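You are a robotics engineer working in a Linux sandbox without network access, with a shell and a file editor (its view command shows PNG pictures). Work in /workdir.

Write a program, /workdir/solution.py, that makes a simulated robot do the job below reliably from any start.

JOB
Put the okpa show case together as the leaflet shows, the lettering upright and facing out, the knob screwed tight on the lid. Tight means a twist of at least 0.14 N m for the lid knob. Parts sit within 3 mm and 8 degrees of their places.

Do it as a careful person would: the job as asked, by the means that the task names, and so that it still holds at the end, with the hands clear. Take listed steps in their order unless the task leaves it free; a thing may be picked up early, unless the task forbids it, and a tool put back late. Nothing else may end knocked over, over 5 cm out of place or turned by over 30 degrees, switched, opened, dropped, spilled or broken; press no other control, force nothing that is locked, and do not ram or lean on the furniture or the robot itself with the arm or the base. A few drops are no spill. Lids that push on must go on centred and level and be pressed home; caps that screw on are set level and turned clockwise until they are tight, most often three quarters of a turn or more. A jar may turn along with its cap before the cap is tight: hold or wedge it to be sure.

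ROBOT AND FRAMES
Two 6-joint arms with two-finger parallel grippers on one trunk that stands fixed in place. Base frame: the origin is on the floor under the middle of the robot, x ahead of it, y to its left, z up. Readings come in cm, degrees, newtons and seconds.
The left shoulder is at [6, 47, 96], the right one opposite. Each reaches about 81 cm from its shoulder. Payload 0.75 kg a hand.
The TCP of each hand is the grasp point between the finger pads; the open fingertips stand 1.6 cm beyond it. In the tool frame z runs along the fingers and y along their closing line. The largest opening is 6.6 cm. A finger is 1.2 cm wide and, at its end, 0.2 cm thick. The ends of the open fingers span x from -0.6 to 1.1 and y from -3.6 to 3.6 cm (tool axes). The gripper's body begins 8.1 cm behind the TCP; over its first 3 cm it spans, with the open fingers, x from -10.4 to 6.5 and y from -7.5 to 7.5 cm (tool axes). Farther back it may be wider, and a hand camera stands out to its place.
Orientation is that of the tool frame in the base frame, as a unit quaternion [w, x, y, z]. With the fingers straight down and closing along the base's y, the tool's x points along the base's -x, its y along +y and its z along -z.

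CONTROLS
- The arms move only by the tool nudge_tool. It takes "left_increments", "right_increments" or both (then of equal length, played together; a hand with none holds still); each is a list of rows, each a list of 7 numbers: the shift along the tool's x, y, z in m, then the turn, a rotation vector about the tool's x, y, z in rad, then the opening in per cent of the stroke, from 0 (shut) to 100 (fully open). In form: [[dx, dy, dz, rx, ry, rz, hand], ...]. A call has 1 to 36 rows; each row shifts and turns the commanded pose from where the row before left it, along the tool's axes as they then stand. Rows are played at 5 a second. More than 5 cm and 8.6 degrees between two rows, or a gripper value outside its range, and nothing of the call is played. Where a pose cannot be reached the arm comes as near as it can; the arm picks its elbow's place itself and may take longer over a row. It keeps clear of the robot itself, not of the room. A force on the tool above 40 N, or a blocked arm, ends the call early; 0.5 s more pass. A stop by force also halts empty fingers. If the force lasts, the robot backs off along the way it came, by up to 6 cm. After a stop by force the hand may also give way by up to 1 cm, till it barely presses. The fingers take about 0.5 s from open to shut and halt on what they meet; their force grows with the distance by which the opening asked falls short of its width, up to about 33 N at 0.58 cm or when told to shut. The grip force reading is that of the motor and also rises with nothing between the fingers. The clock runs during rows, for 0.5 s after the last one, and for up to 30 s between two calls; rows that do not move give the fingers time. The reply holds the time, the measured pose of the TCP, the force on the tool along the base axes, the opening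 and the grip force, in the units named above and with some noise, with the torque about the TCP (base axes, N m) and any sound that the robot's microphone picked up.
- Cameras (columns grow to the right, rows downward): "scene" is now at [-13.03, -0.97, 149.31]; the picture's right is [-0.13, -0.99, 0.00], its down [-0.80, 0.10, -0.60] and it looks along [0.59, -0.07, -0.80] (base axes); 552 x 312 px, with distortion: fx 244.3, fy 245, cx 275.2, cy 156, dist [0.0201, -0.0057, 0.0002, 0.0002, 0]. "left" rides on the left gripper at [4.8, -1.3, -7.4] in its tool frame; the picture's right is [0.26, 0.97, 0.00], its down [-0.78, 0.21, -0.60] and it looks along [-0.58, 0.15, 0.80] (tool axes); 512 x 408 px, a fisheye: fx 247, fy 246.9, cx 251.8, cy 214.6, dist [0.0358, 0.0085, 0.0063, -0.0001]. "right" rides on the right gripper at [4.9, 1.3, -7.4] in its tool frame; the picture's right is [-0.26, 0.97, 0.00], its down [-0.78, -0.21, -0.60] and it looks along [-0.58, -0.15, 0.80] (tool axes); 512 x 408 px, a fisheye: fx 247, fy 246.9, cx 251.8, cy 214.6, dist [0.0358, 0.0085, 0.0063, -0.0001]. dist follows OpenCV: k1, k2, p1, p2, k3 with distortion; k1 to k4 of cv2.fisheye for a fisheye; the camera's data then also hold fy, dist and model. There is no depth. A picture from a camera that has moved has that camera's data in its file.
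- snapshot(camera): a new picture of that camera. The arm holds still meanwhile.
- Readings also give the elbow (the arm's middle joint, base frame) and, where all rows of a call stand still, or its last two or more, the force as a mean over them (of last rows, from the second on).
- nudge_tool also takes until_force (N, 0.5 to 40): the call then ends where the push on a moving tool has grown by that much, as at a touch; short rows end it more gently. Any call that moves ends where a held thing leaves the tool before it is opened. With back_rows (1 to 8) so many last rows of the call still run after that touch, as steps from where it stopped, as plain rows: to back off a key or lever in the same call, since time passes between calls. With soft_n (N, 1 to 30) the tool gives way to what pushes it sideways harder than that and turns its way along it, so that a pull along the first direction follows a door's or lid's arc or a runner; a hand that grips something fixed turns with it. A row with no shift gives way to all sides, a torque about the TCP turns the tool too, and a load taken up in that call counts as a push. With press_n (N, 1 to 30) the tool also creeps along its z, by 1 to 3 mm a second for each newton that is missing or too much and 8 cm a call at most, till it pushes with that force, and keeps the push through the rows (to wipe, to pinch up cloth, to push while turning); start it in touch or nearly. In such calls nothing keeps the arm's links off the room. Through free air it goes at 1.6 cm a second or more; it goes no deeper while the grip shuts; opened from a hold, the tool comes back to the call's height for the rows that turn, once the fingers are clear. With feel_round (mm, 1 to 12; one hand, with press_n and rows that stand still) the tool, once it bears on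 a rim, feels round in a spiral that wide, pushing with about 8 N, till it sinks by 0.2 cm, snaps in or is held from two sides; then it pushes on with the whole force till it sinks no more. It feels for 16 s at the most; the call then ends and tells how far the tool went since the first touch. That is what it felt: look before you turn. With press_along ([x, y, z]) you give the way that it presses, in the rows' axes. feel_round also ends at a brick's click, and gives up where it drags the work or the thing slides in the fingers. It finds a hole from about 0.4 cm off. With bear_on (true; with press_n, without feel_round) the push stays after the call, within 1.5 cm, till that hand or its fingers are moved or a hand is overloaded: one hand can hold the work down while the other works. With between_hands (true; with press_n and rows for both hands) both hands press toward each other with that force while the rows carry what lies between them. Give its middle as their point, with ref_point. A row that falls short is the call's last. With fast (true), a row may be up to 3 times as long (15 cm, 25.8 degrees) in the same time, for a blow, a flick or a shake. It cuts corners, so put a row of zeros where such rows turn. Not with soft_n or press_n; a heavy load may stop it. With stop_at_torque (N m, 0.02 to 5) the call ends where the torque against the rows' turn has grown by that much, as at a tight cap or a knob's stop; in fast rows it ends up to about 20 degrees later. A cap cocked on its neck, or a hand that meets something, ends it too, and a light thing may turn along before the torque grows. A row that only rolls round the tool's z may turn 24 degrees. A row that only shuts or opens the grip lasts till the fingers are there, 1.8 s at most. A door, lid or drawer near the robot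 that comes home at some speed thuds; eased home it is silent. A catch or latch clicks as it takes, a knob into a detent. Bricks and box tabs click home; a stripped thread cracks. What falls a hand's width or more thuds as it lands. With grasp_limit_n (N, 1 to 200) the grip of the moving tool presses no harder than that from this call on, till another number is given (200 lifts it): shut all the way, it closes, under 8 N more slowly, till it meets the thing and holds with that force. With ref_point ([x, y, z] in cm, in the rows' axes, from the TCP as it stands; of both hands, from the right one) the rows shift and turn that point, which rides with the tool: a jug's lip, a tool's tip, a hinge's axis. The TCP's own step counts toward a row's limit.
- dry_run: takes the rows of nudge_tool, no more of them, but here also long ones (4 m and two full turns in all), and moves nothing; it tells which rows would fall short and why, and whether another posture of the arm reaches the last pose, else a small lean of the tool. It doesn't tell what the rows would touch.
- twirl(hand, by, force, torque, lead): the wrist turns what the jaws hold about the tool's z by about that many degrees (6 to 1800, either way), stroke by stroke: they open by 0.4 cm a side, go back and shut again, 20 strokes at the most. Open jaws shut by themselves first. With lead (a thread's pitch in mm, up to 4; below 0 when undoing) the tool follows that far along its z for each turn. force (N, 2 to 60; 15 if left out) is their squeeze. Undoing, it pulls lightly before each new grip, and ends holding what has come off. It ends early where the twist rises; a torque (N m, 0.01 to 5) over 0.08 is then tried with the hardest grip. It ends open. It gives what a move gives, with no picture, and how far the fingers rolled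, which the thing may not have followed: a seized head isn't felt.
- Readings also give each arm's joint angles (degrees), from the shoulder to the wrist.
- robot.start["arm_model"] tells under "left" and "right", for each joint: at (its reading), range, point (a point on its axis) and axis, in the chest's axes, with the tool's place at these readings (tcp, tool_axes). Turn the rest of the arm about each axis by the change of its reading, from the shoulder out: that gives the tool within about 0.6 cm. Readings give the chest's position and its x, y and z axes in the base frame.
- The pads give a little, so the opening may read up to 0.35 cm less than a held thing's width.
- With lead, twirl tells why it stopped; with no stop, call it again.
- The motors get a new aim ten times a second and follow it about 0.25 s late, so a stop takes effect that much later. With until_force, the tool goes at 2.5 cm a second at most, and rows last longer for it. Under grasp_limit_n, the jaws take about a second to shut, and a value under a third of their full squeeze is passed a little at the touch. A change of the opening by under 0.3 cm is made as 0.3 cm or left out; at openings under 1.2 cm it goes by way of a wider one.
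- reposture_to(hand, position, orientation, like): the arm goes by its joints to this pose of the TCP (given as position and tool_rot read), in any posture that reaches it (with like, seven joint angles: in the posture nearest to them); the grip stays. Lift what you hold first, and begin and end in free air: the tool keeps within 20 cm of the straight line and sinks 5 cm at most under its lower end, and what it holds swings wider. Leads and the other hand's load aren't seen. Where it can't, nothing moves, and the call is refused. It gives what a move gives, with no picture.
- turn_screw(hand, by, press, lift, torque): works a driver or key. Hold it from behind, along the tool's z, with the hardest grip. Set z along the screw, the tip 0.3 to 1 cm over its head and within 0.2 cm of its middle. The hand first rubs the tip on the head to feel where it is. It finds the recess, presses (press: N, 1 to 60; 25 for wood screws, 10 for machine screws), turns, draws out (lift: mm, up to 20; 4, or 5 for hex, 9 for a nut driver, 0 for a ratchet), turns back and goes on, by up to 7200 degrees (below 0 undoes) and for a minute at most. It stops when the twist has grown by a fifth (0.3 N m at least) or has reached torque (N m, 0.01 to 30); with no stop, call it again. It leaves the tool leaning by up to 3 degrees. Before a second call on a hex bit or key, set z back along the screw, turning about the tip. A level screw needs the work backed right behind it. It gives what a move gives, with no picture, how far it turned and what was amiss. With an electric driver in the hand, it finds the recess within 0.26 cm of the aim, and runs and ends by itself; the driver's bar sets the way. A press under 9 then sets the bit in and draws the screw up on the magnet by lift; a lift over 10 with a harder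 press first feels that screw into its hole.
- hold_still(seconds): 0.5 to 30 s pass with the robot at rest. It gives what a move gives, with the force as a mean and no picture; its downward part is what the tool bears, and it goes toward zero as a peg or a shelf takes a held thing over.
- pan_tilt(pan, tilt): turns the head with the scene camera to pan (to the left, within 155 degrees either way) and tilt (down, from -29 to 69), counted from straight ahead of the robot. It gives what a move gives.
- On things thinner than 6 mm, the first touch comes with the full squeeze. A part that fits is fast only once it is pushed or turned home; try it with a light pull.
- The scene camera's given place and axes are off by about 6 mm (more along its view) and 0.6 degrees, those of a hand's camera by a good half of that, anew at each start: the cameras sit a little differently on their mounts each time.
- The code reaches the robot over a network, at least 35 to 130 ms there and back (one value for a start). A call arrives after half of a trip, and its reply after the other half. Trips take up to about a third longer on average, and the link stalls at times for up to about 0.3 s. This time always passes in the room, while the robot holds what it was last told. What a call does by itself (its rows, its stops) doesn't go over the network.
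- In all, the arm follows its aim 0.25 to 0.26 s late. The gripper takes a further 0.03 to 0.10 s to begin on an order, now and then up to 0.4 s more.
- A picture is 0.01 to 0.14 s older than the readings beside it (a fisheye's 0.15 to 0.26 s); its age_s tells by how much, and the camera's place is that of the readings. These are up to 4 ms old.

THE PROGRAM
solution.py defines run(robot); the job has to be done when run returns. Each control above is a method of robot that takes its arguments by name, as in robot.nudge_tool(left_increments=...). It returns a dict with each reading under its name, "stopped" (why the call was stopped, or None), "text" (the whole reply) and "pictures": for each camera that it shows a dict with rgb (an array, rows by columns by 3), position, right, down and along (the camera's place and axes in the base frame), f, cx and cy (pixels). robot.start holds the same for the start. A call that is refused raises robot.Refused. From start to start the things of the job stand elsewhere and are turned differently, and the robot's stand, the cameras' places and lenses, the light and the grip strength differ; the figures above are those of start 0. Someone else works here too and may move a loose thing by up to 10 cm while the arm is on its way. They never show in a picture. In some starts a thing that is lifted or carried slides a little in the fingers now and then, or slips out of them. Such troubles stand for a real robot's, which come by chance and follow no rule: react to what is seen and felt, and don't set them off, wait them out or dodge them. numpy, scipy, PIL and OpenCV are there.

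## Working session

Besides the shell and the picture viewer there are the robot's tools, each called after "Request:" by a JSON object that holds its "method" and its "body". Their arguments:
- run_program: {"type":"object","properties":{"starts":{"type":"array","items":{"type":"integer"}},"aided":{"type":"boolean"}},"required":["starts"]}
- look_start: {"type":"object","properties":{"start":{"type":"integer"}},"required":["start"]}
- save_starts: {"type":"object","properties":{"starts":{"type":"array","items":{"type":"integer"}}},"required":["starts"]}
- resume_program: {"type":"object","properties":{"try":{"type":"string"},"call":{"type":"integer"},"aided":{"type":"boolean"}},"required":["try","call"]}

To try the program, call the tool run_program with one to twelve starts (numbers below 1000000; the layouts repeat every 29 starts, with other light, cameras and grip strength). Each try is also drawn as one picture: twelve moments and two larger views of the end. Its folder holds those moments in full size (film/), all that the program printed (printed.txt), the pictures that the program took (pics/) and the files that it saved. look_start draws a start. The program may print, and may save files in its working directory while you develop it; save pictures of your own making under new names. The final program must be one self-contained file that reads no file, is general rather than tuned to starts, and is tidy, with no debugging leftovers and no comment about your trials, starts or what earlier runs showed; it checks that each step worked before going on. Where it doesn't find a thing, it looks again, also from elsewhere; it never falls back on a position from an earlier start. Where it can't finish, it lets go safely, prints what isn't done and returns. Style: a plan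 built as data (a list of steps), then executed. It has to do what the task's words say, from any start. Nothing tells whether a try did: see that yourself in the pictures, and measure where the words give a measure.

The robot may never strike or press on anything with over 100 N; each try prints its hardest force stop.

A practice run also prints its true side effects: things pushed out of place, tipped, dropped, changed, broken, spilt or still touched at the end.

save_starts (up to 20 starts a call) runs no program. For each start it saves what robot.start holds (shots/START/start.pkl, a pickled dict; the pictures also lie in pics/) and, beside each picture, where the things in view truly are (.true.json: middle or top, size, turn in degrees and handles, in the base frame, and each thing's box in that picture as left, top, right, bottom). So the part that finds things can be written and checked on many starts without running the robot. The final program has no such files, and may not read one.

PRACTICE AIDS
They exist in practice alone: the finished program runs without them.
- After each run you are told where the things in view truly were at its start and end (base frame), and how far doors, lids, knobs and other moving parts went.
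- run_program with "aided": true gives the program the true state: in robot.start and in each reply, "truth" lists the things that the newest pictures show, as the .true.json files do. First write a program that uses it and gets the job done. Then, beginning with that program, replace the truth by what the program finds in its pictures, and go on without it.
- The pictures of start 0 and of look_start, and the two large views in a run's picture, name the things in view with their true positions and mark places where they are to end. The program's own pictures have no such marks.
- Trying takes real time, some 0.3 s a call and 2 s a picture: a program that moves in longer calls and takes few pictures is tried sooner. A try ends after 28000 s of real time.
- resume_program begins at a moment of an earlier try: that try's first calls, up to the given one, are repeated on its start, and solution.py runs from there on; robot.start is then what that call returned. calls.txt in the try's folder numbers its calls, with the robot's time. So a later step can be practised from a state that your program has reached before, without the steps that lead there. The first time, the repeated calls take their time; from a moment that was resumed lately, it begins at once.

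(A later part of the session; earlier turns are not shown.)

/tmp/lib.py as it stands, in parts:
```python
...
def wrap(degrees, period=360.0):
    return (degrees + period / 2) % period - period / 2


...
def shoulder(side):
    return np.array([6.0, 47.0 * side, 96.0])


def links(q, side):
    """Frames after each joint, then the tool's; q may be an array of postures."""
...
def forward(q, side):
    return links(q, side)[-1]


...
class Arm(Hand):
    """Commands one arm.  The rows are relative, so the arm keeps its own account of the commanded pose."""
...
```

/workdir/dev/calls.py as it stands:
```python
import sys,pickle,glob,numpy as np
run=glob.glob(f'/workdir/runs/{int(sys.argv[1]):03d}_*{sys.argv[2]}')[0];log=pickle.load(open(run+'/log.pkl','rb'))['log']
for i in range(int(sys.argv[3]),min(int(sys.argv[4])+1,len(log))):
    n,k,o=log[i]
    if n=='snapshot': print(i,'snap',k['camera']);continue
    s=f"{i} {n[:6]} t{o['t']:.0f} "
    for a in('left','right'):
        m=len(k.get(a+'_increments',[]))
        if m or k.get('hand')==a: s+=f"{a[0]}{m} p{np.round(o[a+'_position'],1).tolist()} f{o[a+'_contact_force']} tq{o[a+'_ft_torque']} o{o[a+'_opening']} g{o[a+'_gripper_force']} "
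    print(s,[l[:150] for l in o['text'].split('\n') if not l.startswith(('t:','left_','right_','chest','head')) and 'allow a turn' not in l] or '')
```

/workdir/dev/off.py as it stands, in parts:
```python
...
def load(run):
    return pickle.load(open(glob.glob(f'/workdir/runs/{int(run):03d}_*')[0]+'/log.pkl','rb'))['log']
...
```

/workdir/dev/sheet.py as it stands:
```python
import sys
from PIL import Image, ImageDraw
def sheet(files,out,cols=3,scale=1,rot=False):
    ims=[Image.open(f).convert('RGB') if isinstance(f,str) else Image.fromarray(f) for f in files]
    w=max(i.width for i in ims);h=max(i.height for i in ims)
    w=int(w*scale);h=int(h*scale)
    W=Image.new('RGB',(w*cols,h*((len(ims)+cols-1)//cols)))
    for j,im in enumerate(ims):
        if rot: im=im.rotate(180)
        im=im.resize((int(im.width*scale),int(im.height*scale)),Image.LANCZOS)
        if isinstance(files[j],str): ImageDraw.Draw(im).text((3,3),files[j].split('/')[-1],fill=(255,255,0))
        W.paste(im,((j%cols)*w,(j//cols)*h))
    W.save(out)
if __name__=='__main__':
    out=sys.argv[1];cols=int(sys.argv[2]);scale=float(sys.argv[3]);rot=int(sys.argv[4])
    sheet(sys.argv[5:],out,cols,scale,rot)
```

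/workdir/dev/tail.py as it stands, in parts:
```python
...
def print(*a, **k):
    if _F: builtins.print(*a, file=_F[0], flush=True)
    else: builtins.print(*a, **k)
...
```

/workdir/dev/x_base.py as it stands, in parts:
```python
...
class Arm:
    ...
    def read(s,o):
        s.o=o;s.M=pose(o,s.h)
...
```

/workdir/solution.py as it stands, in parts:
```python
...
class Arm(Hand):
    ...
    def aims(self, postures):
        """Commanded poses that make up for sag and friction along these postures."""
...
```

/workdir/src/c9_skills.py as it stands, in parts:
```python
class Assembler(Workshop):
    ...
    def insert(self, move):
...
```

```bash
cd /workdir; python3 dev/lv.py runs/012_start14 3 0.9 -o 94 99 100; cp pics/a.png pics/b.png; grep -n "CHECK\|see 1[5-8]" runs/012_start9/dev.txt | cut -c1-80 | sed -n 1,40p; python3 dev/lv.py runs/012_start9 1 1 | tr -d "' " | cut -c1-900
```

```text
2:CHECKPOINT 26
16:CHECKPOINT 50
32:CHECKPOINT 76
45:CHECKPOINT 101
66:CHECKPOINT 126
86:   see 169 left camera post 0.40 59 False
90:   see 175 right camera post board 0.89 8 False
94:   see 178 right camera post board 0.89 8 False
101:   see 186 right camera short pane 0.00 0 False
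104:CHECKPOINT 187
106:   see 189 right camera plinth 0.53 9 False
122:CHECKPOINT 214
143:CHECKPOINT 254
161:CHECKPOINT 283
177:CHECKPOINT 310
205:CHECKPOINT 345
225:CHECKPOINT 372
[(3,s),(4,s),(5,l),(7,l),(8,r),(10,r),(12,l),(14,l),(18,r),(20,r),(25,l),(26,r),(28,l),(30,l),(34,l),(37,l),(38,r),(40,l),(41,r),(44,r),(49,r),(50,l),(52,l),(54,l),(60,l),(63,l),(64,r),(66,l),(67,r),(70,r),(75,r),(76,l),(78,l),(80,l),(84,l),(88,l),(89,r),(91,l),(92,r),(95,r),(100,r),(101,l),(103,l),(105,l),(109,l),(113,l),(114,r),(116,l),(117,r),(120,r),(125,r),(126,l),(128,r),(130,r),(134,r),(136,r),(138,l),(140,l),(145,l),(146,r),(149,l),(150,r),(152,l),(153,r),(159,l),(160,r),(164,l),(165,r),(169,l),(170,r),(174,l),(175,r),(178,r),(186,r),(187,l),(189,r),(191,r),(195,r),(198,r),(199,l),(201,r),(202,l),(205,l),(213,l),(214,r),(216,r),(218,r),(222,r),(224,r),(226,l),(228,l),(233,l),(234,r),(238,l),(239,r),(241,l),(242,r),(245,r),(253,r),(254,l),(256,r),(258,r),(262,r),(266,r),(267,l),(269,r),(270,l),(274,l),(282,l),(283,r),(285,l),(287,l),(291,l),(295,l),(296,r),(298,l),(299,r),(304,r),
```

View /workdir/pics/b.png

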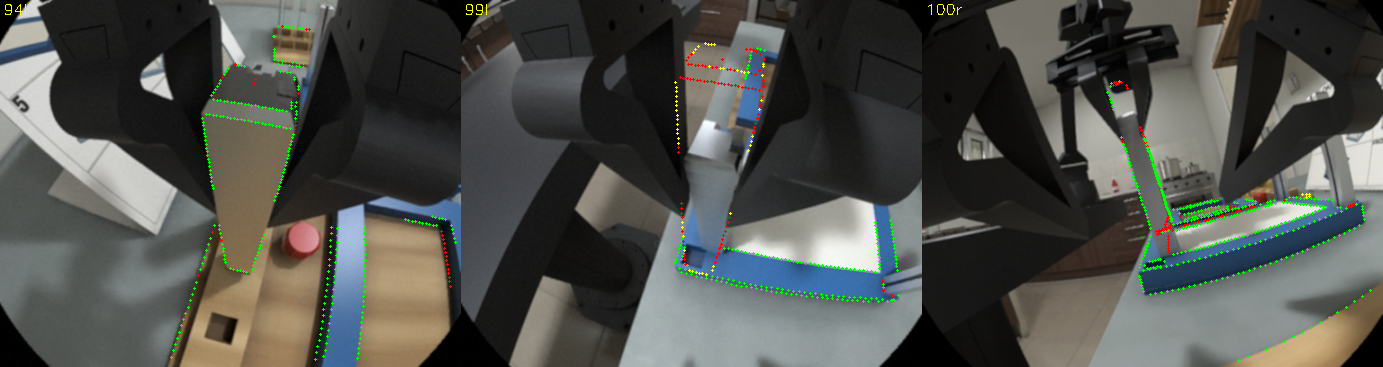

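```bash
cd /workdir; python3 dev/lv.py runs/012_start9 3 1 -o 149 150 174 175 178 186
```

```text
(no output)
```

View /workdir/pics/a.png

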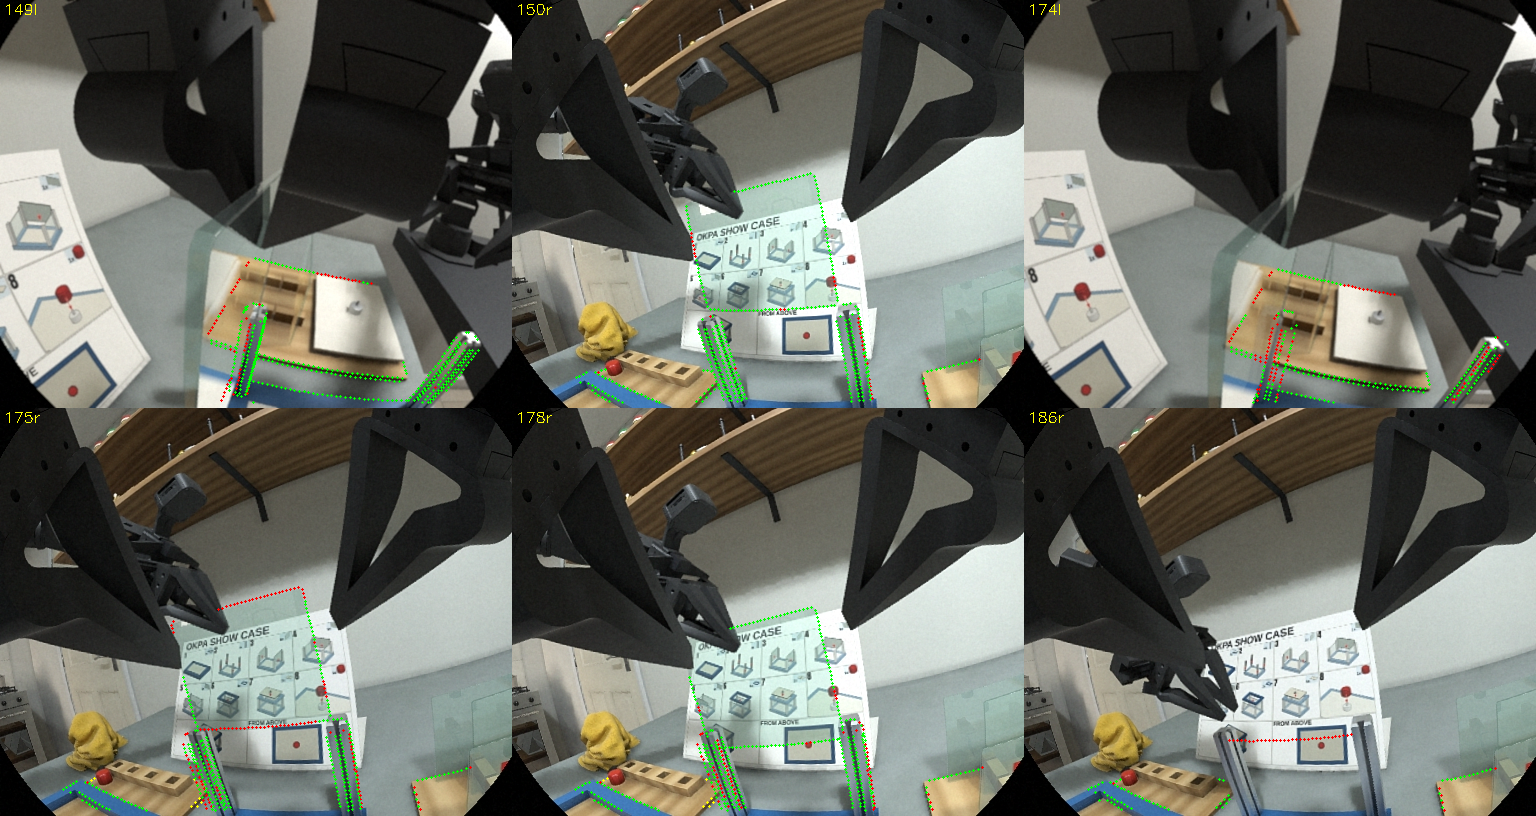

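```bash
cd /workdir; cat > dev/tru.py <<'E'
"""tru.py RUN start from to name..."""
import sys,pickle,glob
log=pickle.load(open(glob.glob(f'/workdir/runs/{int(sys.argv[1]):03d}_start{sys.argv[2]}')[0]+'/log.pkl','rb'))['log']
last=None
for i in range(int(sys.argv[3]),min(int(sys.argv[4])+1,len(log))):
    n,k,o=log[i]
    if n!='snapshot': continue
    T=[];[T.append(t) for t in o.get('truth') or [] if 'size' in t and any(a in t['name'] for a in sys.argv[5:]) and not any(u['centre']==t['centre'] for u in T)]
    s=' | '.join(f"{t['name'].split()[-1][:3]} {t['centre']} {t['yaw']:.0f} {t['tilt']}" for t in sorted(T,key=lambda t:(t['name'],round(t['centre'][0]/3),t['centre'][1])))
    if s!=last: print(i,s)
    last=s
E
python3 dev/tru.py 12 9 149 187 plinth "short pane" | cut -c1-200; python3 dev/tru.py 12 9 149 187 post | cut -c1-200
for d in runs/011_* runs/012_*; do echo -n "$d: "; awk '/^(post|short|plain|lettered|top frame|lid|knob) .*cost/{if(n)printf "%s%d ",n,c; n=substr($1,1,2); c=0} /^  felt/{c++} END{printf "%s%d\n",n,c}' $d/dev.txt; done
```

```text
149 pan [50.6, 8.9, 97.3] -87 3 | pan [54.2, -20.3, 81.2] -88 0 | pli [39.2, 8.4, 75.3] -176 0
152 pan [50.8, 9.2, 96.9] -86 1 | pan [54.2, -20.3, 81.2] -88 0 | pli [39.2, 8.4, 75.3] -176 0
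159 pan [50.6, 8.8, 97.2] -86 1 | pan [54.2, -20.3, 81.2] -88 0 | pli [39.2, 8.4, 75.3] -176 0
164 pan [50.3, 8.9, 97.1] -86 1 | pan [54.2, -20.3, 81.2] -88 0 | pli [39.2, 8.4, 75.3] -176 0
165 pan [50.3, 8.9, 97.2] -86 1 | pan [54.2, -20.3, 81.2] -88 0 | pli [39.2, 8.4, 75.3] -176 0
169 pan [49.8, 9.2, 97.2] -85 1 | pan [54.2, -20.3, 81.2] -88 0 | pli [39.2, 8.4, 75.3] -176 0
174 pan [49.8, 8.9, 96.6] -86 0 | pan [54.2, -20.3, 81.2] -88 0 | pli [39.2, 8.4, 75.3] -176 0
178 pan [49.2, 9.0, 95.0] -85 1 | pan [54.2, -20.3, 81.2] -88 0 | pli [39.2, 8.4, 75.3] -176 0
186 pan [42.6, 8.6, 76.8] -86 90 | pan [54.2, -20.3, 81.2] -88 0 | pli [39.2, 8.4, 75.3] -176 0
149 pos [28.3, -0.4, 82.3] 4 0 | pos [27.2, 15.6, 82.3] -87 0 | pos [51.2, 1.1, 82.3] 94 0 | pos [50.2, 17.1, 82.3] -176 0 | boa [42.8, 39.5, 75.3] -90 0
159 pos [28.3, -0.4, 82.3] 4 0 | pos [27.2, 15.6, 82.3] -87 0 | pos [51.2, 1.2, 82.3] 94 0 | pos [50.2, 17.1, 82.3] -176 0 | boa [42.8, 39.5, 75.3] -90 0
186 pos [28.3, -0.4, 82.3] 4 0 | pos [27.2, 15.6, 82.3] -87 0 | pos [51.3, 1.2, 82.3] 93 0 | pos [50.2, 17.1, 82.3] -176 0 | boa [42.8, 39.5, 75.3] -90 0
runs/011_start1: runs/011_start12: runs/011_start13: runs/011_start2: runs/012_start10: po1 po1 po1 po1 sh1 sh1 pl2 le2 to10
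runs/012_start11: po1 po1 po1 po1 sh2 sh1 pl1 le1 to1 li1 kn3
runs/012_start14: po1 po2 po0
runs/012_start15: po1 po1 po1 po1 sh1 sh1 pl1 le1 to1 li1 kn1
runs/012_start3: po1 po3 po1 po1 sh1 sh2 pl1 le1 to2 li10
runs/012_start4: po1 po0
runs/012_start5: po1 po1 po1 po1 sh1 sh1 pl1 le1 to6 li1 kn1
runs/012_start6: po1 po1 po1 po1 sh1 sh1 pl1 le1
runs/012_start7: po0
runs/012_start9: po1 po1 po1 po1 sh5 sh1 pl1 le1 to1 li2 kn1awk: fatal: cannot open file `runs/011_start1/dev.txt' for reading: No such file or directory
awk: fatal: cannot open file `runs/011_start12/dev.txt' for reading: No such file or directory
awk: fatal: cannot open file `runs/011_start13/dev.txt' for reading: No such file or directory
awk: fatal: cannot open file `runs/011_start2/dev.txt' for reading: No such file or directory
```

```bash
cd /workdir; grep -v -E "^   see|^   line|in hand" runs/012_start10/dev.txt | cut -c1-180 | sed -n '/^short pane/,/^Trace/p' | head -64; echo; grep -v -E "^   see|^   line|in hand" runs/012_start3/dev.txt | cut -c1-180 | sed -n '/^lid/,/^Trace/p' | head -20
```

```text
short pane    cost 5.6 seat [-11.5   0. ] | r tilt 20^ at [ 4.5  0.  11.3] c0.4 => l tilt 40 at [-1.5  0.  11.3] c0.8 drop 2 via [ 37.  -9. -60.]
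  at grasp [-0.13 -0.1   0.06 -0.06  0.    0.26] [0.22 0.15 0.12 0.52 0.2  0.52]
  at grasp [ 0.04 -0.02  0.06  0.02  0.2  -0.13] [0.31 0.12 0.3  0.75 2.25 0.87]
  felt [ 0.25  0.23 12.88  0.6  -0.51  0.16] -0.55 [0.9 0.3 1.7]
  dip [ 0.18  0.15 12.88  0.59 -0.54 -0.58] -0.55 [0.9 0.3 1.7]
  down 10.5 [ 0.25  0.25 11.04  0.8  -0.57 -0.25] [-0.1 -0.8  0.7]
  down 7 [ 0.37  0.33  7.46  0.64 -0.57  0.02] [ 1.2 -0.4  1.2]
  down 3 [ 0.25  0.31  3.37  0.59 -0.52  0.08] [-2.2  1.5  0.1]
  down 1.3 [ 0.22  0.47  1.91  0.77 -0.4  -0.04] [-0.2  0.8  1.9]
  left [False, False] [0. 0. 0. 0. 0. 0.] [0.1 0.1 0.3 1.  1.  1. ]
  truth [{'name': 'short pane', 'centre': [50.1, 6.3, 84.8], 'yaw': -90.0, 'tilt': 0, 'foot_top_z': [78.5, 91.1]}] [ 50.12   6.61  76.66   0.04  -0.01 -90.15]
CHECKPOINT 169
short pane    cost 0.9 seat [11.5  0. ] | r tilt 20 at [ 1.5  0.  11.3] c0.5 c0.0 d0
  at grasp [-0.04  0.02  0.02  0.08  0.25  0.09] [0.22 0.14 0.14 0.52 0.16 0.49]
  felt [ 0.05 -0.1  11.92 -0.1  -0.03 -0.17] -1.57 [2.  3.5 1. ]
  dip [ 0.13  0.06 11.92 -0.13  0.03 -0.12] -1.57 [2.  3.5 1. ]
  down 10.5 [ 0.01 -0.02 10.4   0.02  0.18 -0.28] [0.9 2.  0.1]
  down 7 [ 0.03  0.    7.23  0.14  0.24 -0.25] [0.4 0.6 1.1]
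  down 3 [-0.01  0.06  3.25  0.25  0.46 -0.35] [ 0.2 -0.5  1.3]
  down -0.7 [-0.13  0.15 -0.07  0.2   0.78 -0.16] [-0.5 -1.7  6.1]
  left [True, False] [ 0.   -0.   -0.07  0.1  -0.18  0.1 ] [0.1  0.1  0.13 0.93 0.67 0.9 ]
  truth [{'name': 'short pane', 'centre': [26.9, 6.8, 82.9], 'yaw': -91.0, 'tilt': 0, 'foot_top_z': [76.6, 89.2]}] [ 26.91   6.69  76.65   0.04  -0.01 -90.12]
CHECKPOINT 200
plain pane    cost 4.2 seat [ 0. -8.] | r tilt 40 at [ 4.5  0.  11.3] c0.0 => l tilt 20^ at [-1.5  0.  11.3] c0.0 via [  37.    9. -120.]
  at grasp [ 0.05 -0.07 -0.11 -0.    0.08  0.07] [0.2  0.13 0.2  0.48 0.18 0.54]
  at grasp [ 0.08 -0.   -0.1   0.29  0.14 -0.01] [0.33 0.13 0.31 0.76 2.24 0.89]
  felt [ 0.09 -0.07 12.59 -0.2  -0.31 -0.21] -0.85 [-0.4 -0.6  3.3]
  dip [ 0.98 -0.   12.71  0.06 -4.97  0.05] 0.16 [-0.4 -0.6  3.3]
  felt [ 0.22 -0.06 12.5  -0.13 -0.17  0.05] -0.96 [-0.4  0.7  0.5]
  dip [ 0.2  -0.08 12.48 -0.12 -0.26 -0.1 ] -0.97 [-0.4  0.7  0.5]
  down 10.5 [ 0.15 -0.04 10.76 -0.2  -0.27  0.04] [ 0.1 -0.8 -0.1]
  down 7 [ 0.   -0.14  7.23 -0.11  0.02 -0.13] [-0.3  0.4  1.2]
  down 3 [-0.01 -0.15  3.15 -0.13  0.04  0.07] [-1.4  0.4  1.1]
  down -0.7 [ 0.63 -0.55  0.68 -0.66 -1.23 -0.23] [-6.2  2.7 16.4]
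  left [True, False] [ 0.    0.01  0.3  -0.29 -0.38  0.16] [0.1  0.1  0.1  0.96 0.67 0.95]
  truth [{'name': 'long plain pane', 'centre': [38.6, 14.3, 83.5], 'yaw': -1.0, 'tilt': 4, 'foot_top_z': [76.6, 90.5]}] [38.55 14.6  76.69  0.   -0.04 -0.06]
CHECKPOINT 247
lettered pane cost 0.4 seat [0. 8.] | r tilt 20 at [-1.5  0.  11.3] c0.0 c0.1 d0
  at grasp [ 0.06 -0.06  0.05 -0.1   0.14 -0.11] [0.2  0.14 0.12 0.51 0.18 0.51]
  felt [ 0.24  0.2  12.89  0.67 -0.58  0.11] -0.50 [2.2 6.  2.6]
  dip [ 0.88  0.12 12.9   0.85 -3.63  0.25] 0.09 [2.2 6.  2.6]
  felt [-0.    0.03 12.23  0.12  0.16 -0.03] -1.24 [4.2 6.8 0.8]
  dip [-0.04  0.1  12.31  0.08  0.22 -0.17] -1.14 [4.2 6.8 0.8]
  down 10.5 [-0.08  0.05 10.56  0.16  0.23 -0.07] [ 3.7  6.6 -0.9]
  down 7 [-0.1  -0.02  7.35  0.14  0.12  0.1 ] [0.9 0.6 0.6]
  down 3 [-0.22  0.13  3.32  0.48  0.24  0.09] [-0.1  0.9  1.2]
  down -0.7 [ 0.15  0.67  0.99  1.28 -0.72  0.62] [-3.  -2.3 12.1]
  left [True, False] [-0.   -0.03  0.64  0.58  1.31  0.57] [0.1  0.1  0.1  0.97 0.5  0.94]
  truth [{'name': 'lettered pane', 'centre': [38.3, -1.1, 83.7], 'yaw': 1.0, 'tilt': 1, 'foot_top_z': [77.2, 90.3]}] [38.5  -1.4  76.68 -0.   -0.04 -0.14]
CHECKPOINT 285
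top frame     cost 0.5 seat [0. 0.] | l tilt 0 at [0.3 8.  1.9] c0.5 c0.0 d0
  at grasp [ 0.09 -0.05  0.14 -0.11  0.17 -0.21] [0.04 0.06 0.07 0.16 0.08 0.19]
  felt [ 0.4  -0.25  0.89 -1.14 -1.05  0.34] 0.46 [-1.5  2.5 14.5]
  felt [ 0.2  -0.29  0.98 -1.1  -0.95 -0.09] 0.52 [-1.7  2.5 13.3]
  felt [ 0.12 -0.15  0.9  -0.87 -0.69  0.07] 0.36 [-0.6  2.2 13.5]
  felt [ 0.36 -0.18  0.96 -0.97 -0.96 -0.05] 0.48 [-1.7  0.9 11.9]
  felt [ 0.18 -0.17  1.01 -0.89 -0.82 -0.04] 0.50 [-3.4  1.7 11.7]
  felt [ 0.33 -0.24  0.87 -1.16 -1.01  0.16] 0.43 [-1.5  0.8  8. ]
  felt [ 0.25 -0.32  0.86 -0.98 -0.84  0.05] 0.37 [-0.5  0.7 10.6]
  felt [ 0.17 -0.1   0.66 -0.85 -0.79  0.16] 0.14 [-1.2  0.5 10.2]
  felt [ 0.26 -0.26  0.62 -0.85 -0.67  0.  ] 0.07 [-1.   0.9  9.3]
  felt [ 0.31 -0.24  0.75 -0.87 -1.04  0.18] 0.28 [-2.2 -0.1 10.8]
Traceback (most recent call last):

lid           cost 0.0 seat [0. 0.] | r tilt 0 at [0.2 0.  3.1] c0.0 c0.0 d0
  at grasp [ 0.04 -0.17 -0.05  0.21  0.08  0.06] [0.07 0.06 0.07 0.16 0.09 0.28]
  felt [ 0.11  0.09 -0.    0.43 -0.22 -0.04] -0.62 [1.5 1.8 8. ]
  dip [0.03 0.11 0.25 2.07 0.   0.24] -0.22 [1.5 1.8 8. ]
  felt [ 0.16  0.11  0.01  0.28 -0.32  0.11] -0.60 [-0.2  1.1  5. ]
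  dip [0.14 0.11 0.26 2.06 0.08 0.98] -0.20 [-0.2  1.1  5. ]
  felt [-0.01  0.03  0.02  0.25 -0.25 -0.1 ] -0.61 [3.  2.8 6.2]
  dip [-0.02  0.06  0.26  2.11 -0.06 -0.06] -0.20 [3.  2.8 6.2]
  felt [ 0.06 -0.07  0.01  0.31 -0.34 -0.09] -0.59 [2.1 2.8 8.3]
  dip [ 0.02 -0.01  0.25  2.1  -0.1   0.23] -0.20 [2.1 2.8 8.3]
  felt [-0.02  0.02  0.01  0.19  0.01 -0.07] -0.67 [-0.3  0.3  4.9]
  dip [-0.01  0.09  0.26  2.14 -0.13 -0.05] -0.18 [-0.3  0.3  4.9]
  felt [ 0.08 -0.1   0.    0.37 -0.35 -0.14] -0.59 [2.4 3.2 7. ]
  dip [ 0.01 -0.06  0.23  2.04 -0.2   0.  ] -0.21 [2.4 3.2 7. ]
  felt [ 0.09 -0.03  0.03  0.43 -0.5  -0.09] -0.54 [0.9 2.  9.4]
  dip [-0.01 -0.04  0.21  2.09 -0.25  0.17] -0.21 [0.9 2.  9.4]
  felt [ 0.03  0.07 -0.02  0.32 -0.25 -0.09] -0.64 [-0.5  0.3  5.9]
  dip [ 0.03  0.11  0.2   2.08 -0.38  0.43] -0.20 [-0.5  0.3  5.9]
  felt [-0.03 -0.05  0.02  0.29 -0.12  0.06] -0.63 [ 0.2 -0.1  4.7]
  dip [-0.01 -0.02  0.2   2.06 -0.26 -0.  ] -0.22 [ 0.2 -0.1  4.7]
```

```bash
cd /workdir; cat > dev/moved.py <<'E'
"""things (single-named) that changed place between snapshots while far from both hands"""
import sys,pickle,glob,numpy as np
for d in sorted(sum([glob.glob(f'/workdir/runs/{int(a):03d}_*') for a in sys.argv[1:]],[])):
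    log=pickle.load(open(d+'/log.pkl','rb'))['log'];last={};out=[];closed=[]
    for i,(n,k,o) in enumerate(log):
        if 'left_opening' in o:
            for a in('left','right'):
                if o[a+'_gripper_force']>5: closed.append((i,np.array(o[a+'_position'])))
        for t in o.get('truth') or []:
            if 'size' not in t or t['name'] in('corner post','short pane'): continue
            c=np.array(t['centre']);nm=t['name']
            if nm in last and np.linalg.norm(c-last[nm][1])>1.0:
                near=any(j>=last[nm][0] and min(np.linalg.norm(p-c),np.linalg.norm(p-last[nm][1]))<16 for j,p in closed)
                if not near: out.append(f'{nm} {last[nm][0]}->{i} {last[nm][1].tolist()}->{c.tolist()}')
            last[nm]=(i,c)
    print(d[14:],len(log),out[:6])
E
python3 dev/moved.py 9 10 11 12 | cut -c1-400; python3 - <<'E'
import pickle
log=pickle.load(open('/workdir/runs/011_start12/log.pkl','rb'))['log'];print(len(log))
E
python3 dev/calls.py 11 start12 26 200 | tail -n 12 | cut -c1-250
```

```text
009_start1 136 []
010_start1 201 []
010_start3 201 []
011_start1 347 []
011_start12 51 []
011_start13 334 []
011_start2 378 ['lettered pane 266->267 [29.4, 8.2, 88.9]->[35.2, 7.1, 80.7]', 'lettered pane 267->268 [35.2, 7.1, 80.7]->[35.3, 5.9, 76.8]']
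012_start10 359 []
012_start11 371 []
012_start14 105 []
012_start15 345 []
012_start3 394 []
012_start4 64 ['top frame 36->37 [40.5, 40.4, 75.8]->[60.2, 20.2, 75.8]', 'lid knob 36->37 [40.5, 39.9, 76.1]->[60.2, 19.5, 76.1]', 'post board 36->37 [46.0, 40.0, 75.3]->[65.2, 22.4, 75.3]', 'show case leaflet 36->37 [79.4, 19.9, 87.3]->[97.6, 6.3, 87.3]']
012_start5 422 []
012_start6 291 []
012_start7 52 []
012_start9 385 []
51
39 snap right
40 nudge_ t82 r5 p[29.4, -10.4, 109.4] f[2.7, 3.3, 2.0] tq[-0.05, 0.0, 0.02] o3.8 g0.0  
41 snap right
42 nudge_ t84 r5 p[29.6, -10.0, 106.1] f[0.3, -0.2, 2.1] tq[-0.02, 0.01, 0.01] o3.8 g0.1  
43 nudge_ t85 r2 p[29.6, -10.0, 106.1] f[-0.8, -2.4, -1.6] tq[-0.04, 0.02, 0.03] o3.8 g0.1  
44 nudge_ t86 r2 p[29.7, -9.8, 106.5] f[-1.8, -2.3, -1.4] tq[0.05, -0.01, 0.04] o3.8 g0.0  
45 nudge_ t87 r2 p[29.9, -10.0, 106.6] f[-0.7, -3.6, 0.3] tq[-0.01, 0.01, 0.07] o1.93 g32.8  
46 nudge_ t88 l2 p[30.7, -8.2, 102.0] f[-1.4, 1.6, 0.4] tq[0.05, -0.04, -0.06] o3.82 g0.0  
47 nudge_ t90 l8 p[33.9, -2.5, 104.7] f[4.0, -3.5, 0.6] tq[0.0, 0.04, 0.07] o3.82 g0.0  
48 snap right
49 snap left
50 nudge_ t94 r31 p[35.1, -16.4, 104.0] f[-1.0, -1.4, -1.1] tq[0.0, -0.05, 0.01] o0.0 g26.0  ['heard: thud', 'stopped in row 11 (right hand): the held thing left the tool; the commanded pose is now the measured one']
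```

```bash
cd /workdir; cat > dev/replay.py <<'E'
"""replay.py RUNDIR : exact offline replay of a run, recording every match and move -> /tmp/rec_RUN.pkl"""
import sys,pickle,os,io,contextlib,numpy as np
run=sys.argv[1];log=pickle.load(open(f'/workdir/runs/{run}/log.pkl','rb'))['log']
os.makedirs('/tmp/rp'+run,exist_ok=True);os.chdir('/tmp/rp'+run)
import types;m=types.ModuleType('sol');sys.modules['sol']=m;G=m.__dict__
exec(compile(open(f'/workdir/runs/{run}/solution.py').read(),'solution.py','exec'),G)
class R:
    Refused=RuntimeError;start=log[0][2];i=0
    def __getattr__(s,n):
        def f(**k):
            s.i+=1;assert log[s.i][0]==n,(s.i,n,log[s.i][0]);return log[s.i][2]
        return f
r=R();rec=[];orig=G['match'];W=G['World'];om=W.measure;cur={}
def measure(self,picture,camera,thing,*a,**k):
    cur.update(cam=camera.name,thing=thing.name,parent=thing.parent.name,pose=thing.pose,local=thing.local,campose=camera.pose);return om(self,picture,camera,thing,*a,**k)
def match(picture,shape,guess,cov,solids,*a,**k):
    o=orig(picture,shape,guess,cov,solids,*a,**k)
    rec.append(dict(cur,n=r.i,guess=guess,cov=cov,solids=solids,res=None if o is None else (o.camera,o.share,o.count,o.information)));return o
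W.measure=measure;G['match']=match
moves=[];op=G['Robot'].play
def play(self,aims,*a,**k):
    pre={arm:(G['inverse'](arm.read,arm.side),G['inverse'](arm.aim,arm.side),arm.sag.copy()) for arm in aims}
    o=op(self,aims,*a,**k)
    for arm in aims: moves.append(dict(n=r.i,arm=arm.name,q0=pre[arm][0],a0=pre[arm][1],sag=pre[arm][2],drag=arm.drag.copy(),aims=np.array([G['inverse'](x,arm.side) for x in aims[arm]]),q=G['inverse'](arm.read,arm.side),why=sys._getframe(1).f_code.co_name,up=sys._getframe(2).f_code.co_name+' '+sys._getframe(3).f_code.co_name,held=arm.held and arm.held.name,stop=o,force=arm.force,pose=arm.pose))
    return o
G['Robot'].play=play
with contextlib.redirect_stdout(io.StringIO()) as out: G['run'](r)
print(run,r.i,len(log)-1,out.getvalue()[-200:]);pickle.dump(rec,open(f'/tmp/rec_{run}.pkl','wb'));pickle.dump(moves,open(f'/tmp/mov_{run}.pkl','wb'))
E
export OMP_NUM_THREADS=1; time (echo 10 9 5 3 6 4 14 15 | tr ' ' '\n' | xargs -P2 -I{} python3 dev/replay.py 012_start{})
```

```text
012_start10 358 358 358 Trouble('the top frame does not go in')

012_start9 384 384 
012_start5 421 421 
012_start3 393 393 393 Trouble('the lid does not go in')

012_start4 63 63 63 Trouble('the fingers shut to 0.00 cm on the post')

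012_start14 104 104 104 Trouble('the arm stopped on its way: stopped in row 8 (left hand): the held thing left the tool; the commanded pose is now the measured one')

012_start6 290 290 290 Trouble('no way to bring the top frame to its place')

012_start15 344 344 
real	4m22.182s
user	7m44.786s
sys	0m4.009s
```

```bash
cd /workdir; cat > dev/f1.py <<'E'
import sys,glob,pickle,numpy as np;sys.path.insert(0,'/workdir/dev')
from off import *
np.set_printoptions(precision=2,suppress=True,linewidth=200)
for f in sorted(glob.glob('/tmp/mov_012*'))[:8]:
  M=pickle.load(open(f,'rb'))
  for arm,side in(('left',1),('right',-1)):
    m=[x for x in M if x['arm']==arm and x['why']=='follow' and not x['stop']]
    lag=np.array([wrap(x['aims'][-1]-x['q']) for x in m]);q=np.array([x['q'] for x in m])
    # direction of the last commanded motion
    dr=np.array([x['drag']/Arm.FRICTION for x in m]);mv=np.array([x['q']-x['q0'] for x in m])
    F=links(q,side);rw=np.linalg.norm((F[4][:,:3,3]-shoulder(side))[:,:2],axis=1);rt=np.linalg.norm((F[6][:,:3,3]-shoulder(side))[:,:2],axis=1);re=(F[2][:,:3,3]-shoulder(side));re=np.einsum('ni,ni->n',re,F[0][:,:3,0])
    out=[]
    for j in(0,1,2):
        ok=(np.abs(dr[:,j])>.95)&(np.abs(mv[:,j])>.6);s=np.sign(dr[:,j])
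        B=np.c_[np.ones(len(q)),(rw-45)/10,(rt-rw)/10,(re-5)/10,s,s*(rw-45)/10][ok]
        c=np.linalg.lstsq(B,lag[ok,j],rcond=None)[0];out.append(f'j{j} n{ok.sum()} {c} rms {np.std(B@c-lag[ok,j]):.2f}')
    print(f[13:-4],arm[0],*out,sep=' | ')
E
python3 dev/f1.py
```

```text
start10 | l | j0 n33 [-0.11 -0.07 -0.16  0.1   0.35 -0.05] rms 0.11 | j1 n55 [-1.14 -0.34 -0.23 -0.03  0.66  0.2 ] rms 0.17 | j2 n66 [-0.93  0.37  0.32 -0.06  0.57 -0.17] rms 0.32
start10 | r | j0 n33 [ 0.07  0.12  0.15 -0.05  0.35 -0.03] rms 0.12 | j1 n43 [-1.52 -0.49 -0.19  0.1   0.76  0.15] rms 0.16 | j2 n46 [-0.29  0.25  0.16 -0.15  0.43 -0.06] rms 0.34
start14 | l | j0 n16 [ 0.68 -0.46  0.03 -0.06 -0.19  0.45] rms 0.15 | j1 n23 [-3.06 -1.9   0.33  1.49  0.75  0.12] rms 0.25 | j2 n28 [-0.2  -0.04 -0.33  0.07  0.5  -0.07] rms 0.56
start14 | r | j0 n6 [ 27.4   11.5   -0.21   0.23 -27.37 -11.52] rms 0.00 | j1 n10 [-1.49 -0.59 -0.25  0.25  0.82  0.26] rms 0.11 | j2 n9 [-0.69 -0.21 -0.28  0.1   0.1  -0.14] rms 0.10
start15 | l | j0 n39 [ 0.43  0.27  0.11 -0.28  0.31 -0.03] rms 0.12 | j1 n54 [-1.41 -0.28  0.07 -0.1   0.75  0.08] rms 0.23 | j2 n50 [ 0.03  0.54  0.01 -0.24  0.45 -0.18] rms 0.37
start15 | r | j0 n33 [-0.08  0.24  0.2  -0.12  0.39 -0.14] rms 0.14 | j1 n49 [-1.17 -0.03 -0.03 -0.28  0.73  0.21] rms 0.23 | j2 n62 [-1.21 -0.42 -0.05  0.4   0.44  0.08] rms 0.37
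start3 | l | j0 n36 [ 0.14 -0.03 -0.12  0.06  0.23  0.05] rms 0.21 | j1 n49 [ 0.32  0.97  0.61 -1.02  0.64  0.14] rms 0.84 | j2 n55 [-1.44  0.05  0.81 -0.13  0.52  0.08] rms 0.54
start3 | r | j0 n30 [-0.04  0.02  0.25  0.04  0.37 -0.08] rms 0.17 | j1 n55 [-1.45 -0.43  0.08  0.02  0.75  0.09] rms 0.23 | j2 n72 [-0.98 -0.39  0.02  0.23  0.41  0.08] rms 0.44
start4 | l | j0 n11 [ 0.37  0.13 -0.05 -0.24  0.37 -0.07] rms 0.11 | j1 n13 [-1.26 -0.03  0.79 -0.11  0.63  0.18] rms 0.28 | j2 n16 [-0.61 -0.01 -0.01 -0.07  0.24  0.05] rms 0.32
start4 | r | j0 n6 [ 10.89  16.12  16.37 -13.99  -0.52   0.32] rms 0.00 | j1 n8 [ 1.63  3.24  3.37 -3.06  0.44  0.22] rms 0.10 | j2 n7 [-3.92 -3.68 -2.48  3.19  0.43  0.08] rms 0.02
start5 | l | j0 n46 [-0.2  -0.03  0.05  0.08  0.35  0.01] rms 0.17 | j1 n72 [-1.07 -0.15 -0.   -0.16  0.64  0.04] rms 0.39 | j2 n79 [-0.78 -0.16 -0.19  0.1   0.46 -0.02] rms 0.73
start5 | r | j0 n36 [-0.14 -0.15 -0.14  0.15  0.25 -0.02] rms 0.17 | j1 n56 [-1.3  -0.23 -0.14 -0.05  0.63  0.15] rms 0.30 | j2 n62 [-0.69 -0.27 -0.05  0.19  0.56  0.05] rms 0.47
start6 | l | j0 n33 [-0.29 -0.12  0.09  0.18  0.27 -0.06] rms 0.14 | j1 n43 [-0.92 -0.34 -0.34  0.03  0.82  0.13] rms 0.38 | j2 n46 [-1.33 -0.4   0.16  0.31  0.52 -0.05] rms 0.47
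start6 | r | j0 n34 [-0.27  0.02  0.22  0.07  0.24 -0.08] rms 0.18 | j1 n46 [-1.36 -0.13  0.02 -0.11  0.64  0.13] rms 0.25 | j2 n49 [-0.42 -0.23 -0.44  0.16  0.41  0.04] rms 0.45
start9 | l | j0 n44 [-0.71 -0.4   0.07  0.46  0.37 -0.04] rms 0.14 | j1 n62 [-1.15 -0.14 -0.29 -0.2   0.74  0.21] rms 0.22 | j2 n76 [-1.14 -0.43  0.21  0.44  0.39 -0.04] rms 0.33
start9 | r | j0 n40 [-0.48 -0.14 -0.01  0.26  0.37 -0.11] rms 0.20 | j1 n51 [-1.23 -0.31 -0.25 -0.06  0.75  0.2 ] rms 0.26 | j2 n48 [-0.84 -0.28  0.15  0.16  0.24  0.13] rms 0.35
```

```bash
cd /workdir; cat > dev/f2.py <<'E'
import sys,glob,pickle,numpy as np;sys.path.insert(0,'/workdir/dev')
from off import *
np.set_printoptions(precision=2,suppress=True,linewidth=200)
rows={j:[] for j in range(6)}
for f in sorted(glob.glob('/tmp/mov_012*')):
  M=pickle.load(open(f,'rb'))
  for arm,side in(('left',1),('right',-1)):
    m=[x for x in M if x['arm']==arm]
    for a,b in zip(m,m[1:]):
        if a['stop'] or b['stop'] or a['why']!='follow' or b['why']!='follow': continue
        if np.linalg.norm(forward(b['q'],side)[:3,3]-forward(a['q'],side)[:3,3])>4.5: continue
        F=links(b['q'],side);rw=np.linalg.norm((F[4][:3,3]-shoulder(side))[:2]);fw=np.linalg.norm((F[6][:3,3]-F[2][:3,3])[:2])
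        for j in range(6):
            def last(x):
                c=np.r_[x['a0'][j],x['aims'][:,j]];d=x['q'][j]-x['q0'][j]
                return np.sign(d) if abs(d)>.2 and np.sign(c[-1]-c[max(0,len(c)-4)])==np.sign(d) else 0
            s0,s1=last(a),last(b)
            if s0 and s1: rows[j].append((s0,s1,wrap(b['aims'][-1,j]-b['q'][j])-wrap(a['aims'][-1,j]-a['q'][j]),rw,fw,abs(b['q'][j]-b['q0'][j]),f[13:-4]+arm[0]))
for j in range(6):
    R=np.array([r[:6] for r in rows[j]]);nm=np.array([r[6] for r in rows[j]]);rev=R[:,0]!=R[:,1];fr=R[:,2]*R[:,1]/2
    print('joint',j,'same dir n',(~rev).sum(),'mean %.2f sd %.2f'%((R[~rev,2]*R[~rev,1]).mean(),R[~rev,2].std()),' reversal n',rev.sum(),'friction %.2f sd %.2f'%(np.median(fr[rev]),fr[rev].std()))
    if j<3:
        for lo,hi in((0,40),(40,47),(47,52),(52,56),(56,70)):
            k=rev&(R[:,3]>=lo)&(R[:,3]<hi)
            if k.sum(): print('    rw',lo,hi,k.sum(),'%.2f sd %.2f'%(np.median(fr[k]),fr[k].std()))
        print('    ',{n:round(float(np.median(fr[rev&(nm==n)])),2) for n in sorted(set(nm[rev])) if (rev&(nm==n)).sum()>3})
E
python3 dev/f2.py | sed "s/np.str_//g"
```

```text
joint 0 same dir n 103 mean -0.01 sd 0.14  reversal n 67 friction 0.25 sd 0.08
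    rw 0 40 9 0.21 sd 0.08
    rw 40 47 17 0.30 sd 0.09
    rw 47 52 14 0.28 sd 0.07
    rw 52 56 21 0.23 sd 0.06
    rw 56 70 6 0.22 sd 0.07
     {('start15l'): 0.27, ('start5l'): 0.31, ('start5r'): 0.19, ('start6l'): 0.19, ('start6r'): 0.15, ('start9l'): 0.31}
joint 1 same dir n 182 mean -0.05 sd 0.32  reversal n 49 friction 0.65 sd 0.22
    rw 0 40 5 0.44 sd 0.09
    rw 40 47 11 0.65 sd 0.15
    rw 47 52 10 0.66 sd 0.16
    rw 52 56 14 0.74 sd 0.16
    rw 56 70 9 0.53 sd 0.31
     {('start10l'): 0.62, ('start3r'): 0.74, ('start5l'): 0.58, ('start6l'): 0.68, ('start6r'): 0.71, ('start9l'): 0.66}
joint 2 same dir n 181 mean -0.16 sd 0.57  reversal n 147 friction 0.34 sd 0.29
    rw 0 40 4 0.30 sd 0.15
    rw 40 47 24 0.38 sd 0.17
    rw 47 52 37 0.37 sd 0.33
    rw 52 56 59 0.35 sd 0.25
    rw 56 70 23 0.21 sd 0.37
     {('start10l'): 0.44, ('start10r'): 0.49, ('start14l'): 0.35, ('start15l'): 0.24, ('start15r'): 0.37, ('start3l'): 0.42, ('start3r'): 0.5, ('start4l'): 0.38, ('start5l'): 0.32, ('start5r'): 0.4, ('start6l'): 0.07, ('start6r'): 0.24, ('start9l'): 0.37, ('start9r'): 0.22}
joint 3 same dir n 113 mean -0.10 sd 0.29  reversal n 57 friction 0.05 sd 0.14
joint 4 same dir n 201 mean -0.07 sd 0.36  reversal n 120 friction 0.02 sd 0.22
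joint 5 same dir n 146 mean -0.09 sd 0.32  reversal n 55 friction 0.18 sd 0.18
```

```bash
cd /workdir; cat > dev/f3.py <<'E'
import sys,glob,pickle,numpy as np;sys.path.insert(0,'/workdir/dev')
from off import *
np.set_printoptions(precision=2,suppress=True,linewidth=220)
M=pickle.load(open(f'/tmp/mov_{sys.argv[1]}.pkl','rb'))
for x in M:
    if int(sys.argv[3])<=x['n']<=int(sys.argv[4]) and x['arm'][0]==sys.argv[2]:
        want=x['aims'][-1]-x['sag']-x['drag']
        print(x['n'],x['up'][:16].ljust(16),'q',x['q'].round(1),'asked',(want-x['q0']),'err',x['q']-want,'sag',x['sag'][:3],'drag',x['drag'][:3],x['force'])
E
python3 dev/f3.py 012_start10 l 143 168; sed -n '/^short pane/,/CHECK/p' runs/012_start10/dev.txt | head -24 | cut -c1-150; python3 dev/tru.py 12 10 140 170 "short pane" plinth
```

```text
143 glide settle     q [62.8 29.1 59.8 -4.2 51.5  3.7] asked [-0.11  4.13 -2.53  0.14 -1.88 -0.3 ] err [ 0.05  0.1  -0.15 -0.    0.25  0.16] sag [-0.11 -1.52 -0.53] drag [-0.26  0.66 -0.36] [-3.   5.1 -2. ]
144 grab hand_over   q [62.6 29.  59.9 -4.3 51.   3.7] asked [-0.    0.    0.    0.   -0.15 -0.1 ] err [-0.14 -0.05  0.18 -0.05 -0.33  0.1 ] sag [-0.16 -1.58 -0.43] drag [-0.26  0.63 -0.31] [-0.4  1.4 -0.2]
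149 travel insert    q [ 32.   32.7  57.3  32.3  70.3 -63.7] asked [-30.65   3.76  -2.84  37.1   19.95 -67.86] err [ 0.12 -0.06  0.14 -0.72 -0.31  0.56] sag [-0.16 -1.58 -0.43] drag [-0.26  0.66  0.36] [-0.1  0.1  0.8]
153 glide enter      q [ 31.9  32.7  59.2  33.   68.7 -65.3] asked [-0.05 -0.06  1.57  0.98 -0.98 -1.31] err [-0.01  0.07  0.05 -0.42 -0.37  0.01] sag [-0.29 -1.52 -0.57] drag [-0.26  0.38  0.36] [ 3.1 -2.2  0.6]
156 glide enter      q [ 31.8  32.7  59.6  33.5  68.5 -65.8] asked [-0.01 -0.11  0.67  0.54 -0.25 -0.46] err [-0.13  0.15 -0.25 -0.04  0.07 -0.06] sag [-0.28 -1.56 -0.6 ] drag [-0.26 -0.2   0.36] [ 3.6 -2.8  0.6]
157 glide enter      q [ 31.7  32.4  60.5  33.7  68.1 -66. ] asked [ 0.13 -0.15  0.25  0.04 -0.07  0.01] err [-0.16 -0.11  0.66  0.15 -0.38 -0.23] sag [-0.22 -1.63 -0.34] drag [ 0.26 -0.66  0.36] [ 5.8 -3.3 -0.3]
158 glide enter      q [ 31.8  32.3  60.6  33.7  67.9 -66. ] asked [ 0.16  0.11 -0.66 -0.15  0.38  0.23] err [-0.06 -0.28  0.73  0.11 -0.58 -0.24] sag [-0.06 -1.58 -0.67] drag [ 0.26 -0.07 -0.36] [-1.9  1.6 -2. ]
159 push enter       q [ 32.   32.5  62.   34.3  66.  -67.5] asked [ 0.06  0.52  1.82  0.58 -1.67 -1.56] err [ 0.07 -0.27 -0.41  0.1  -0.22  0.1 ] sag [ 0.   -1.44 -1.4 ] drag [0.26 0.66 0.36] [0.9 0.3 1.7]
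161 push insert      q [ 32.1  32.9  64.9  35.1  63.  -69.4] asked [ 0.08  0.64  3.21  0.54 -2.84 -1.46] err [ 0.03 -0.27 -0.29  0.26 -0.18 -0.49] sag [ 0.   -1.44 -1.4 ] drag [0.26 0.66 0.36] [-0.1 -0.8  0.7]
162 push insert      q [ 32.1  34.7  68.8  37.1  58.5 -73.1] asked [-0.03  1.79  4.47  1.7  -4.27 -3.56] err [ 0.09  0.   -0.64  0.22 -0.21 -0.09] sag [ 0.   -1.44 -1.4 ] drag [0.09 0.66 0.36] [ 1.2 -0.4  1.2]
163 push insert      q [ 32.   37.1  72.7  39.8  53.8 -78. ] asked [-0.1   2.52  4.14  2.37 -4.35 -4.62] err [-0.01 -0.12 -0.25  0.34 -0.31 -0.31] sag [ 0.   -1.44 -1.4 ] drag [-0.26  0.66  0.36] [-2.2  1.5  0.1]
164 push insert      q [ 32.   38.3  73.3  40.6  52.4 -79.8] asked [-0.    1.42  1.36  0.88 -1.45 -1.73] err [-0.04 -0.16 -0.75 -0.08  0.07 -0.01] sag [ 0.   -1.44 -1.4 ] drag [-0.26  0.66  0.36] [-0.2  0.8  1.9]
165 let_go fit       q [ 32.   38.3  73.4  40.6  52.4 -79.8] asked [-0.  0.  0.  0.  0. -0.] err [ 0.01 -0.02  0.07  0.02 -0.05 -0.03] sag [ 0.   -1.44 -1.4 ] drag [-0.26  0.66  0.36] [-4.7  4.2 -0.3]
166 release let_go   q [ 32.   38.3  73.3  40.8  52.8 -79.9] asked [-0.01  0.02 -0.07 -0.02  0.05  0.03] err [-0.   -0.01  0.04  0.24  0.36 -0.1 ] sag [ 0.   -1.44 -1.4 ] drag [-0.26  0.66  0.36] [ 0.2 -0.3  0. ]
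167 glide release    q [ 27.7  30.   76.2  39.5  58.9 -80. ] asked [-4.53 -8.13  3.62 -1.44  6.22 -0.09] err [ 0.23 -0.21 -0.75  0.14 -0.12 -0.01] sag [ 0.   -1.44 -1.4 ] drag [-0.26 -0.66  0.36] [ 4.9 -2.8 -0.9]
short pane    cost 5.6 seat [-11.5   0. ] | r tilt 20^ at [ 4.5  0.  11.3] c0.4 => l tilt 40 at [-1.5  0.  11.3] c0.8 drop 2 via [ 37.  -9. -60.]
  at grasp [-0.13 -0.1   0.06 -0.06  0.    0.26] [0.22 0.15 0.12 0.52 0.2  0.52]
  in hand moved [-0.02 -0.    0.01  0.   -0.01  0.  ] [0.21 0.03 0.2  0.7  1.67 0.58] 0.23
   see 138 right camera post board 0.64 9 False
  in hand moved [ 0.02 -0.   -0.    0.   -0.03 -0.  ] [0.23 0.03 0.24 0.86 2.24 0.65] 0.23
   see 142 left camera plinth 0.62 8 False
  at grasp [ 0.04 -0.02  0.06  0.02  0.2  -0.13] [0.31 0.12 0.3  0.75 2.25 0.87]
   see 148 right camera post 1.00 9 False
  in hand moved [ 0.01  0.    0.02 -0.    0.02 -0.  ] [0.32 0.03 0.33 0.7  2.79 0.58] 0.23
  in hand moved [ 0.05 -0.    0.01 -0.1  -0.13 -0.14] [0.06 0.03 0.09 0.31 0.2  0.33] 0.23
  in hand moved [ 0.02  0.   -0.03 -0.09  0.03  0.05] [0.05 0.03 0.09 0.26 0.18 0.29] 0.23
   line [-0.08  0.18 13.85  0.07  0.01  0.08]
   line [-0.15  0.02 13.6  -0.14  0.01  0.21]
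   line [-0.07  0.04 13.74  0.11 -0.09  0.21]
  felt [ 0.25  0.23 12.88  0.6  -0.51  0.16] -0.55 [0.9 0.3 1.7]
  in hand moved [ 0.01  0.   -0.01  0.02  0.02 -0.01] [0.08 0.04 0.09 0.33 0.23 0.38] 0.23
  dip [ 0.18  0.15 12.88  0.59 -0.54 -0.58] -0.55 [0.9 0.3 1.7]
  down 10.5 [ 0.25  0.25 11.04  0.8  -0.57 -0.25] [-0.1 -0.8  0.7]
  down 7 [ 0.37  0.33  7.46  0.64 -0.57  0.02] [ 1.2 -0.4  1.2]
  down 3 [ 0.25  0.31  3.37  0.59 -0.52  0.08] [-2.2  1.5  0.1]
  down 1.3 [ 0.22  0.47  1.91  0.77 -0.4  -0.04] [-0.2  0.8  1.9]
   see 168 right camera short pane 0.00 0 False
  left [False, False] [0. 0. 0. 0. 0. 0.] [0.1 0.1 0.3 1.  1.  1. ]
  truth [{'name': 'short pane', 'centre': [50.1, 6.3, 84.8], 'yaw': -90.0, 'tilt': 0, 'foot_top_z': [78.5, 91.1]}] [ 50.12   6.61  76.66   0.04  -0.01
140 pan [36.9, -8.9, 99.9] -60 0 | pan [54.3, -28.2, 81.2] -83 0 | pli [38.5, 6.6, 75.3] 180 0
147 pan [36.9, -9.0, 99.9] -60 0 | pan [54.3, -28.2, 81.2] -83 0 | pli [38.5, 6.6, 75.3] 180 0
151 pan [50.2, 6.6, 97.7] -90 0 | pan [54.3, -28.2, 81.2] -83 0 | pli [38.5, 6.6, 75.3] 180 0
154 pan [50.2, 6.6, 96.9] -90 0 | pan [54.3, -28.2, 81.2] -83 0 | pli [38.5, 6.6, 75.3] 180 0
160 pan [50.1, 6.3, 95.8] -90 1 | pan [54.3, -28.2, 81.2] -83 0 | pli [38.5, 6.6, 75.3] 180 0
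168 pan [50.1, 6.3, 84.8] -90 0 | pan [54.3, -28.2, 81.2] -83 0 | pli [38.5, 6.6, 75.3] 180 0
```

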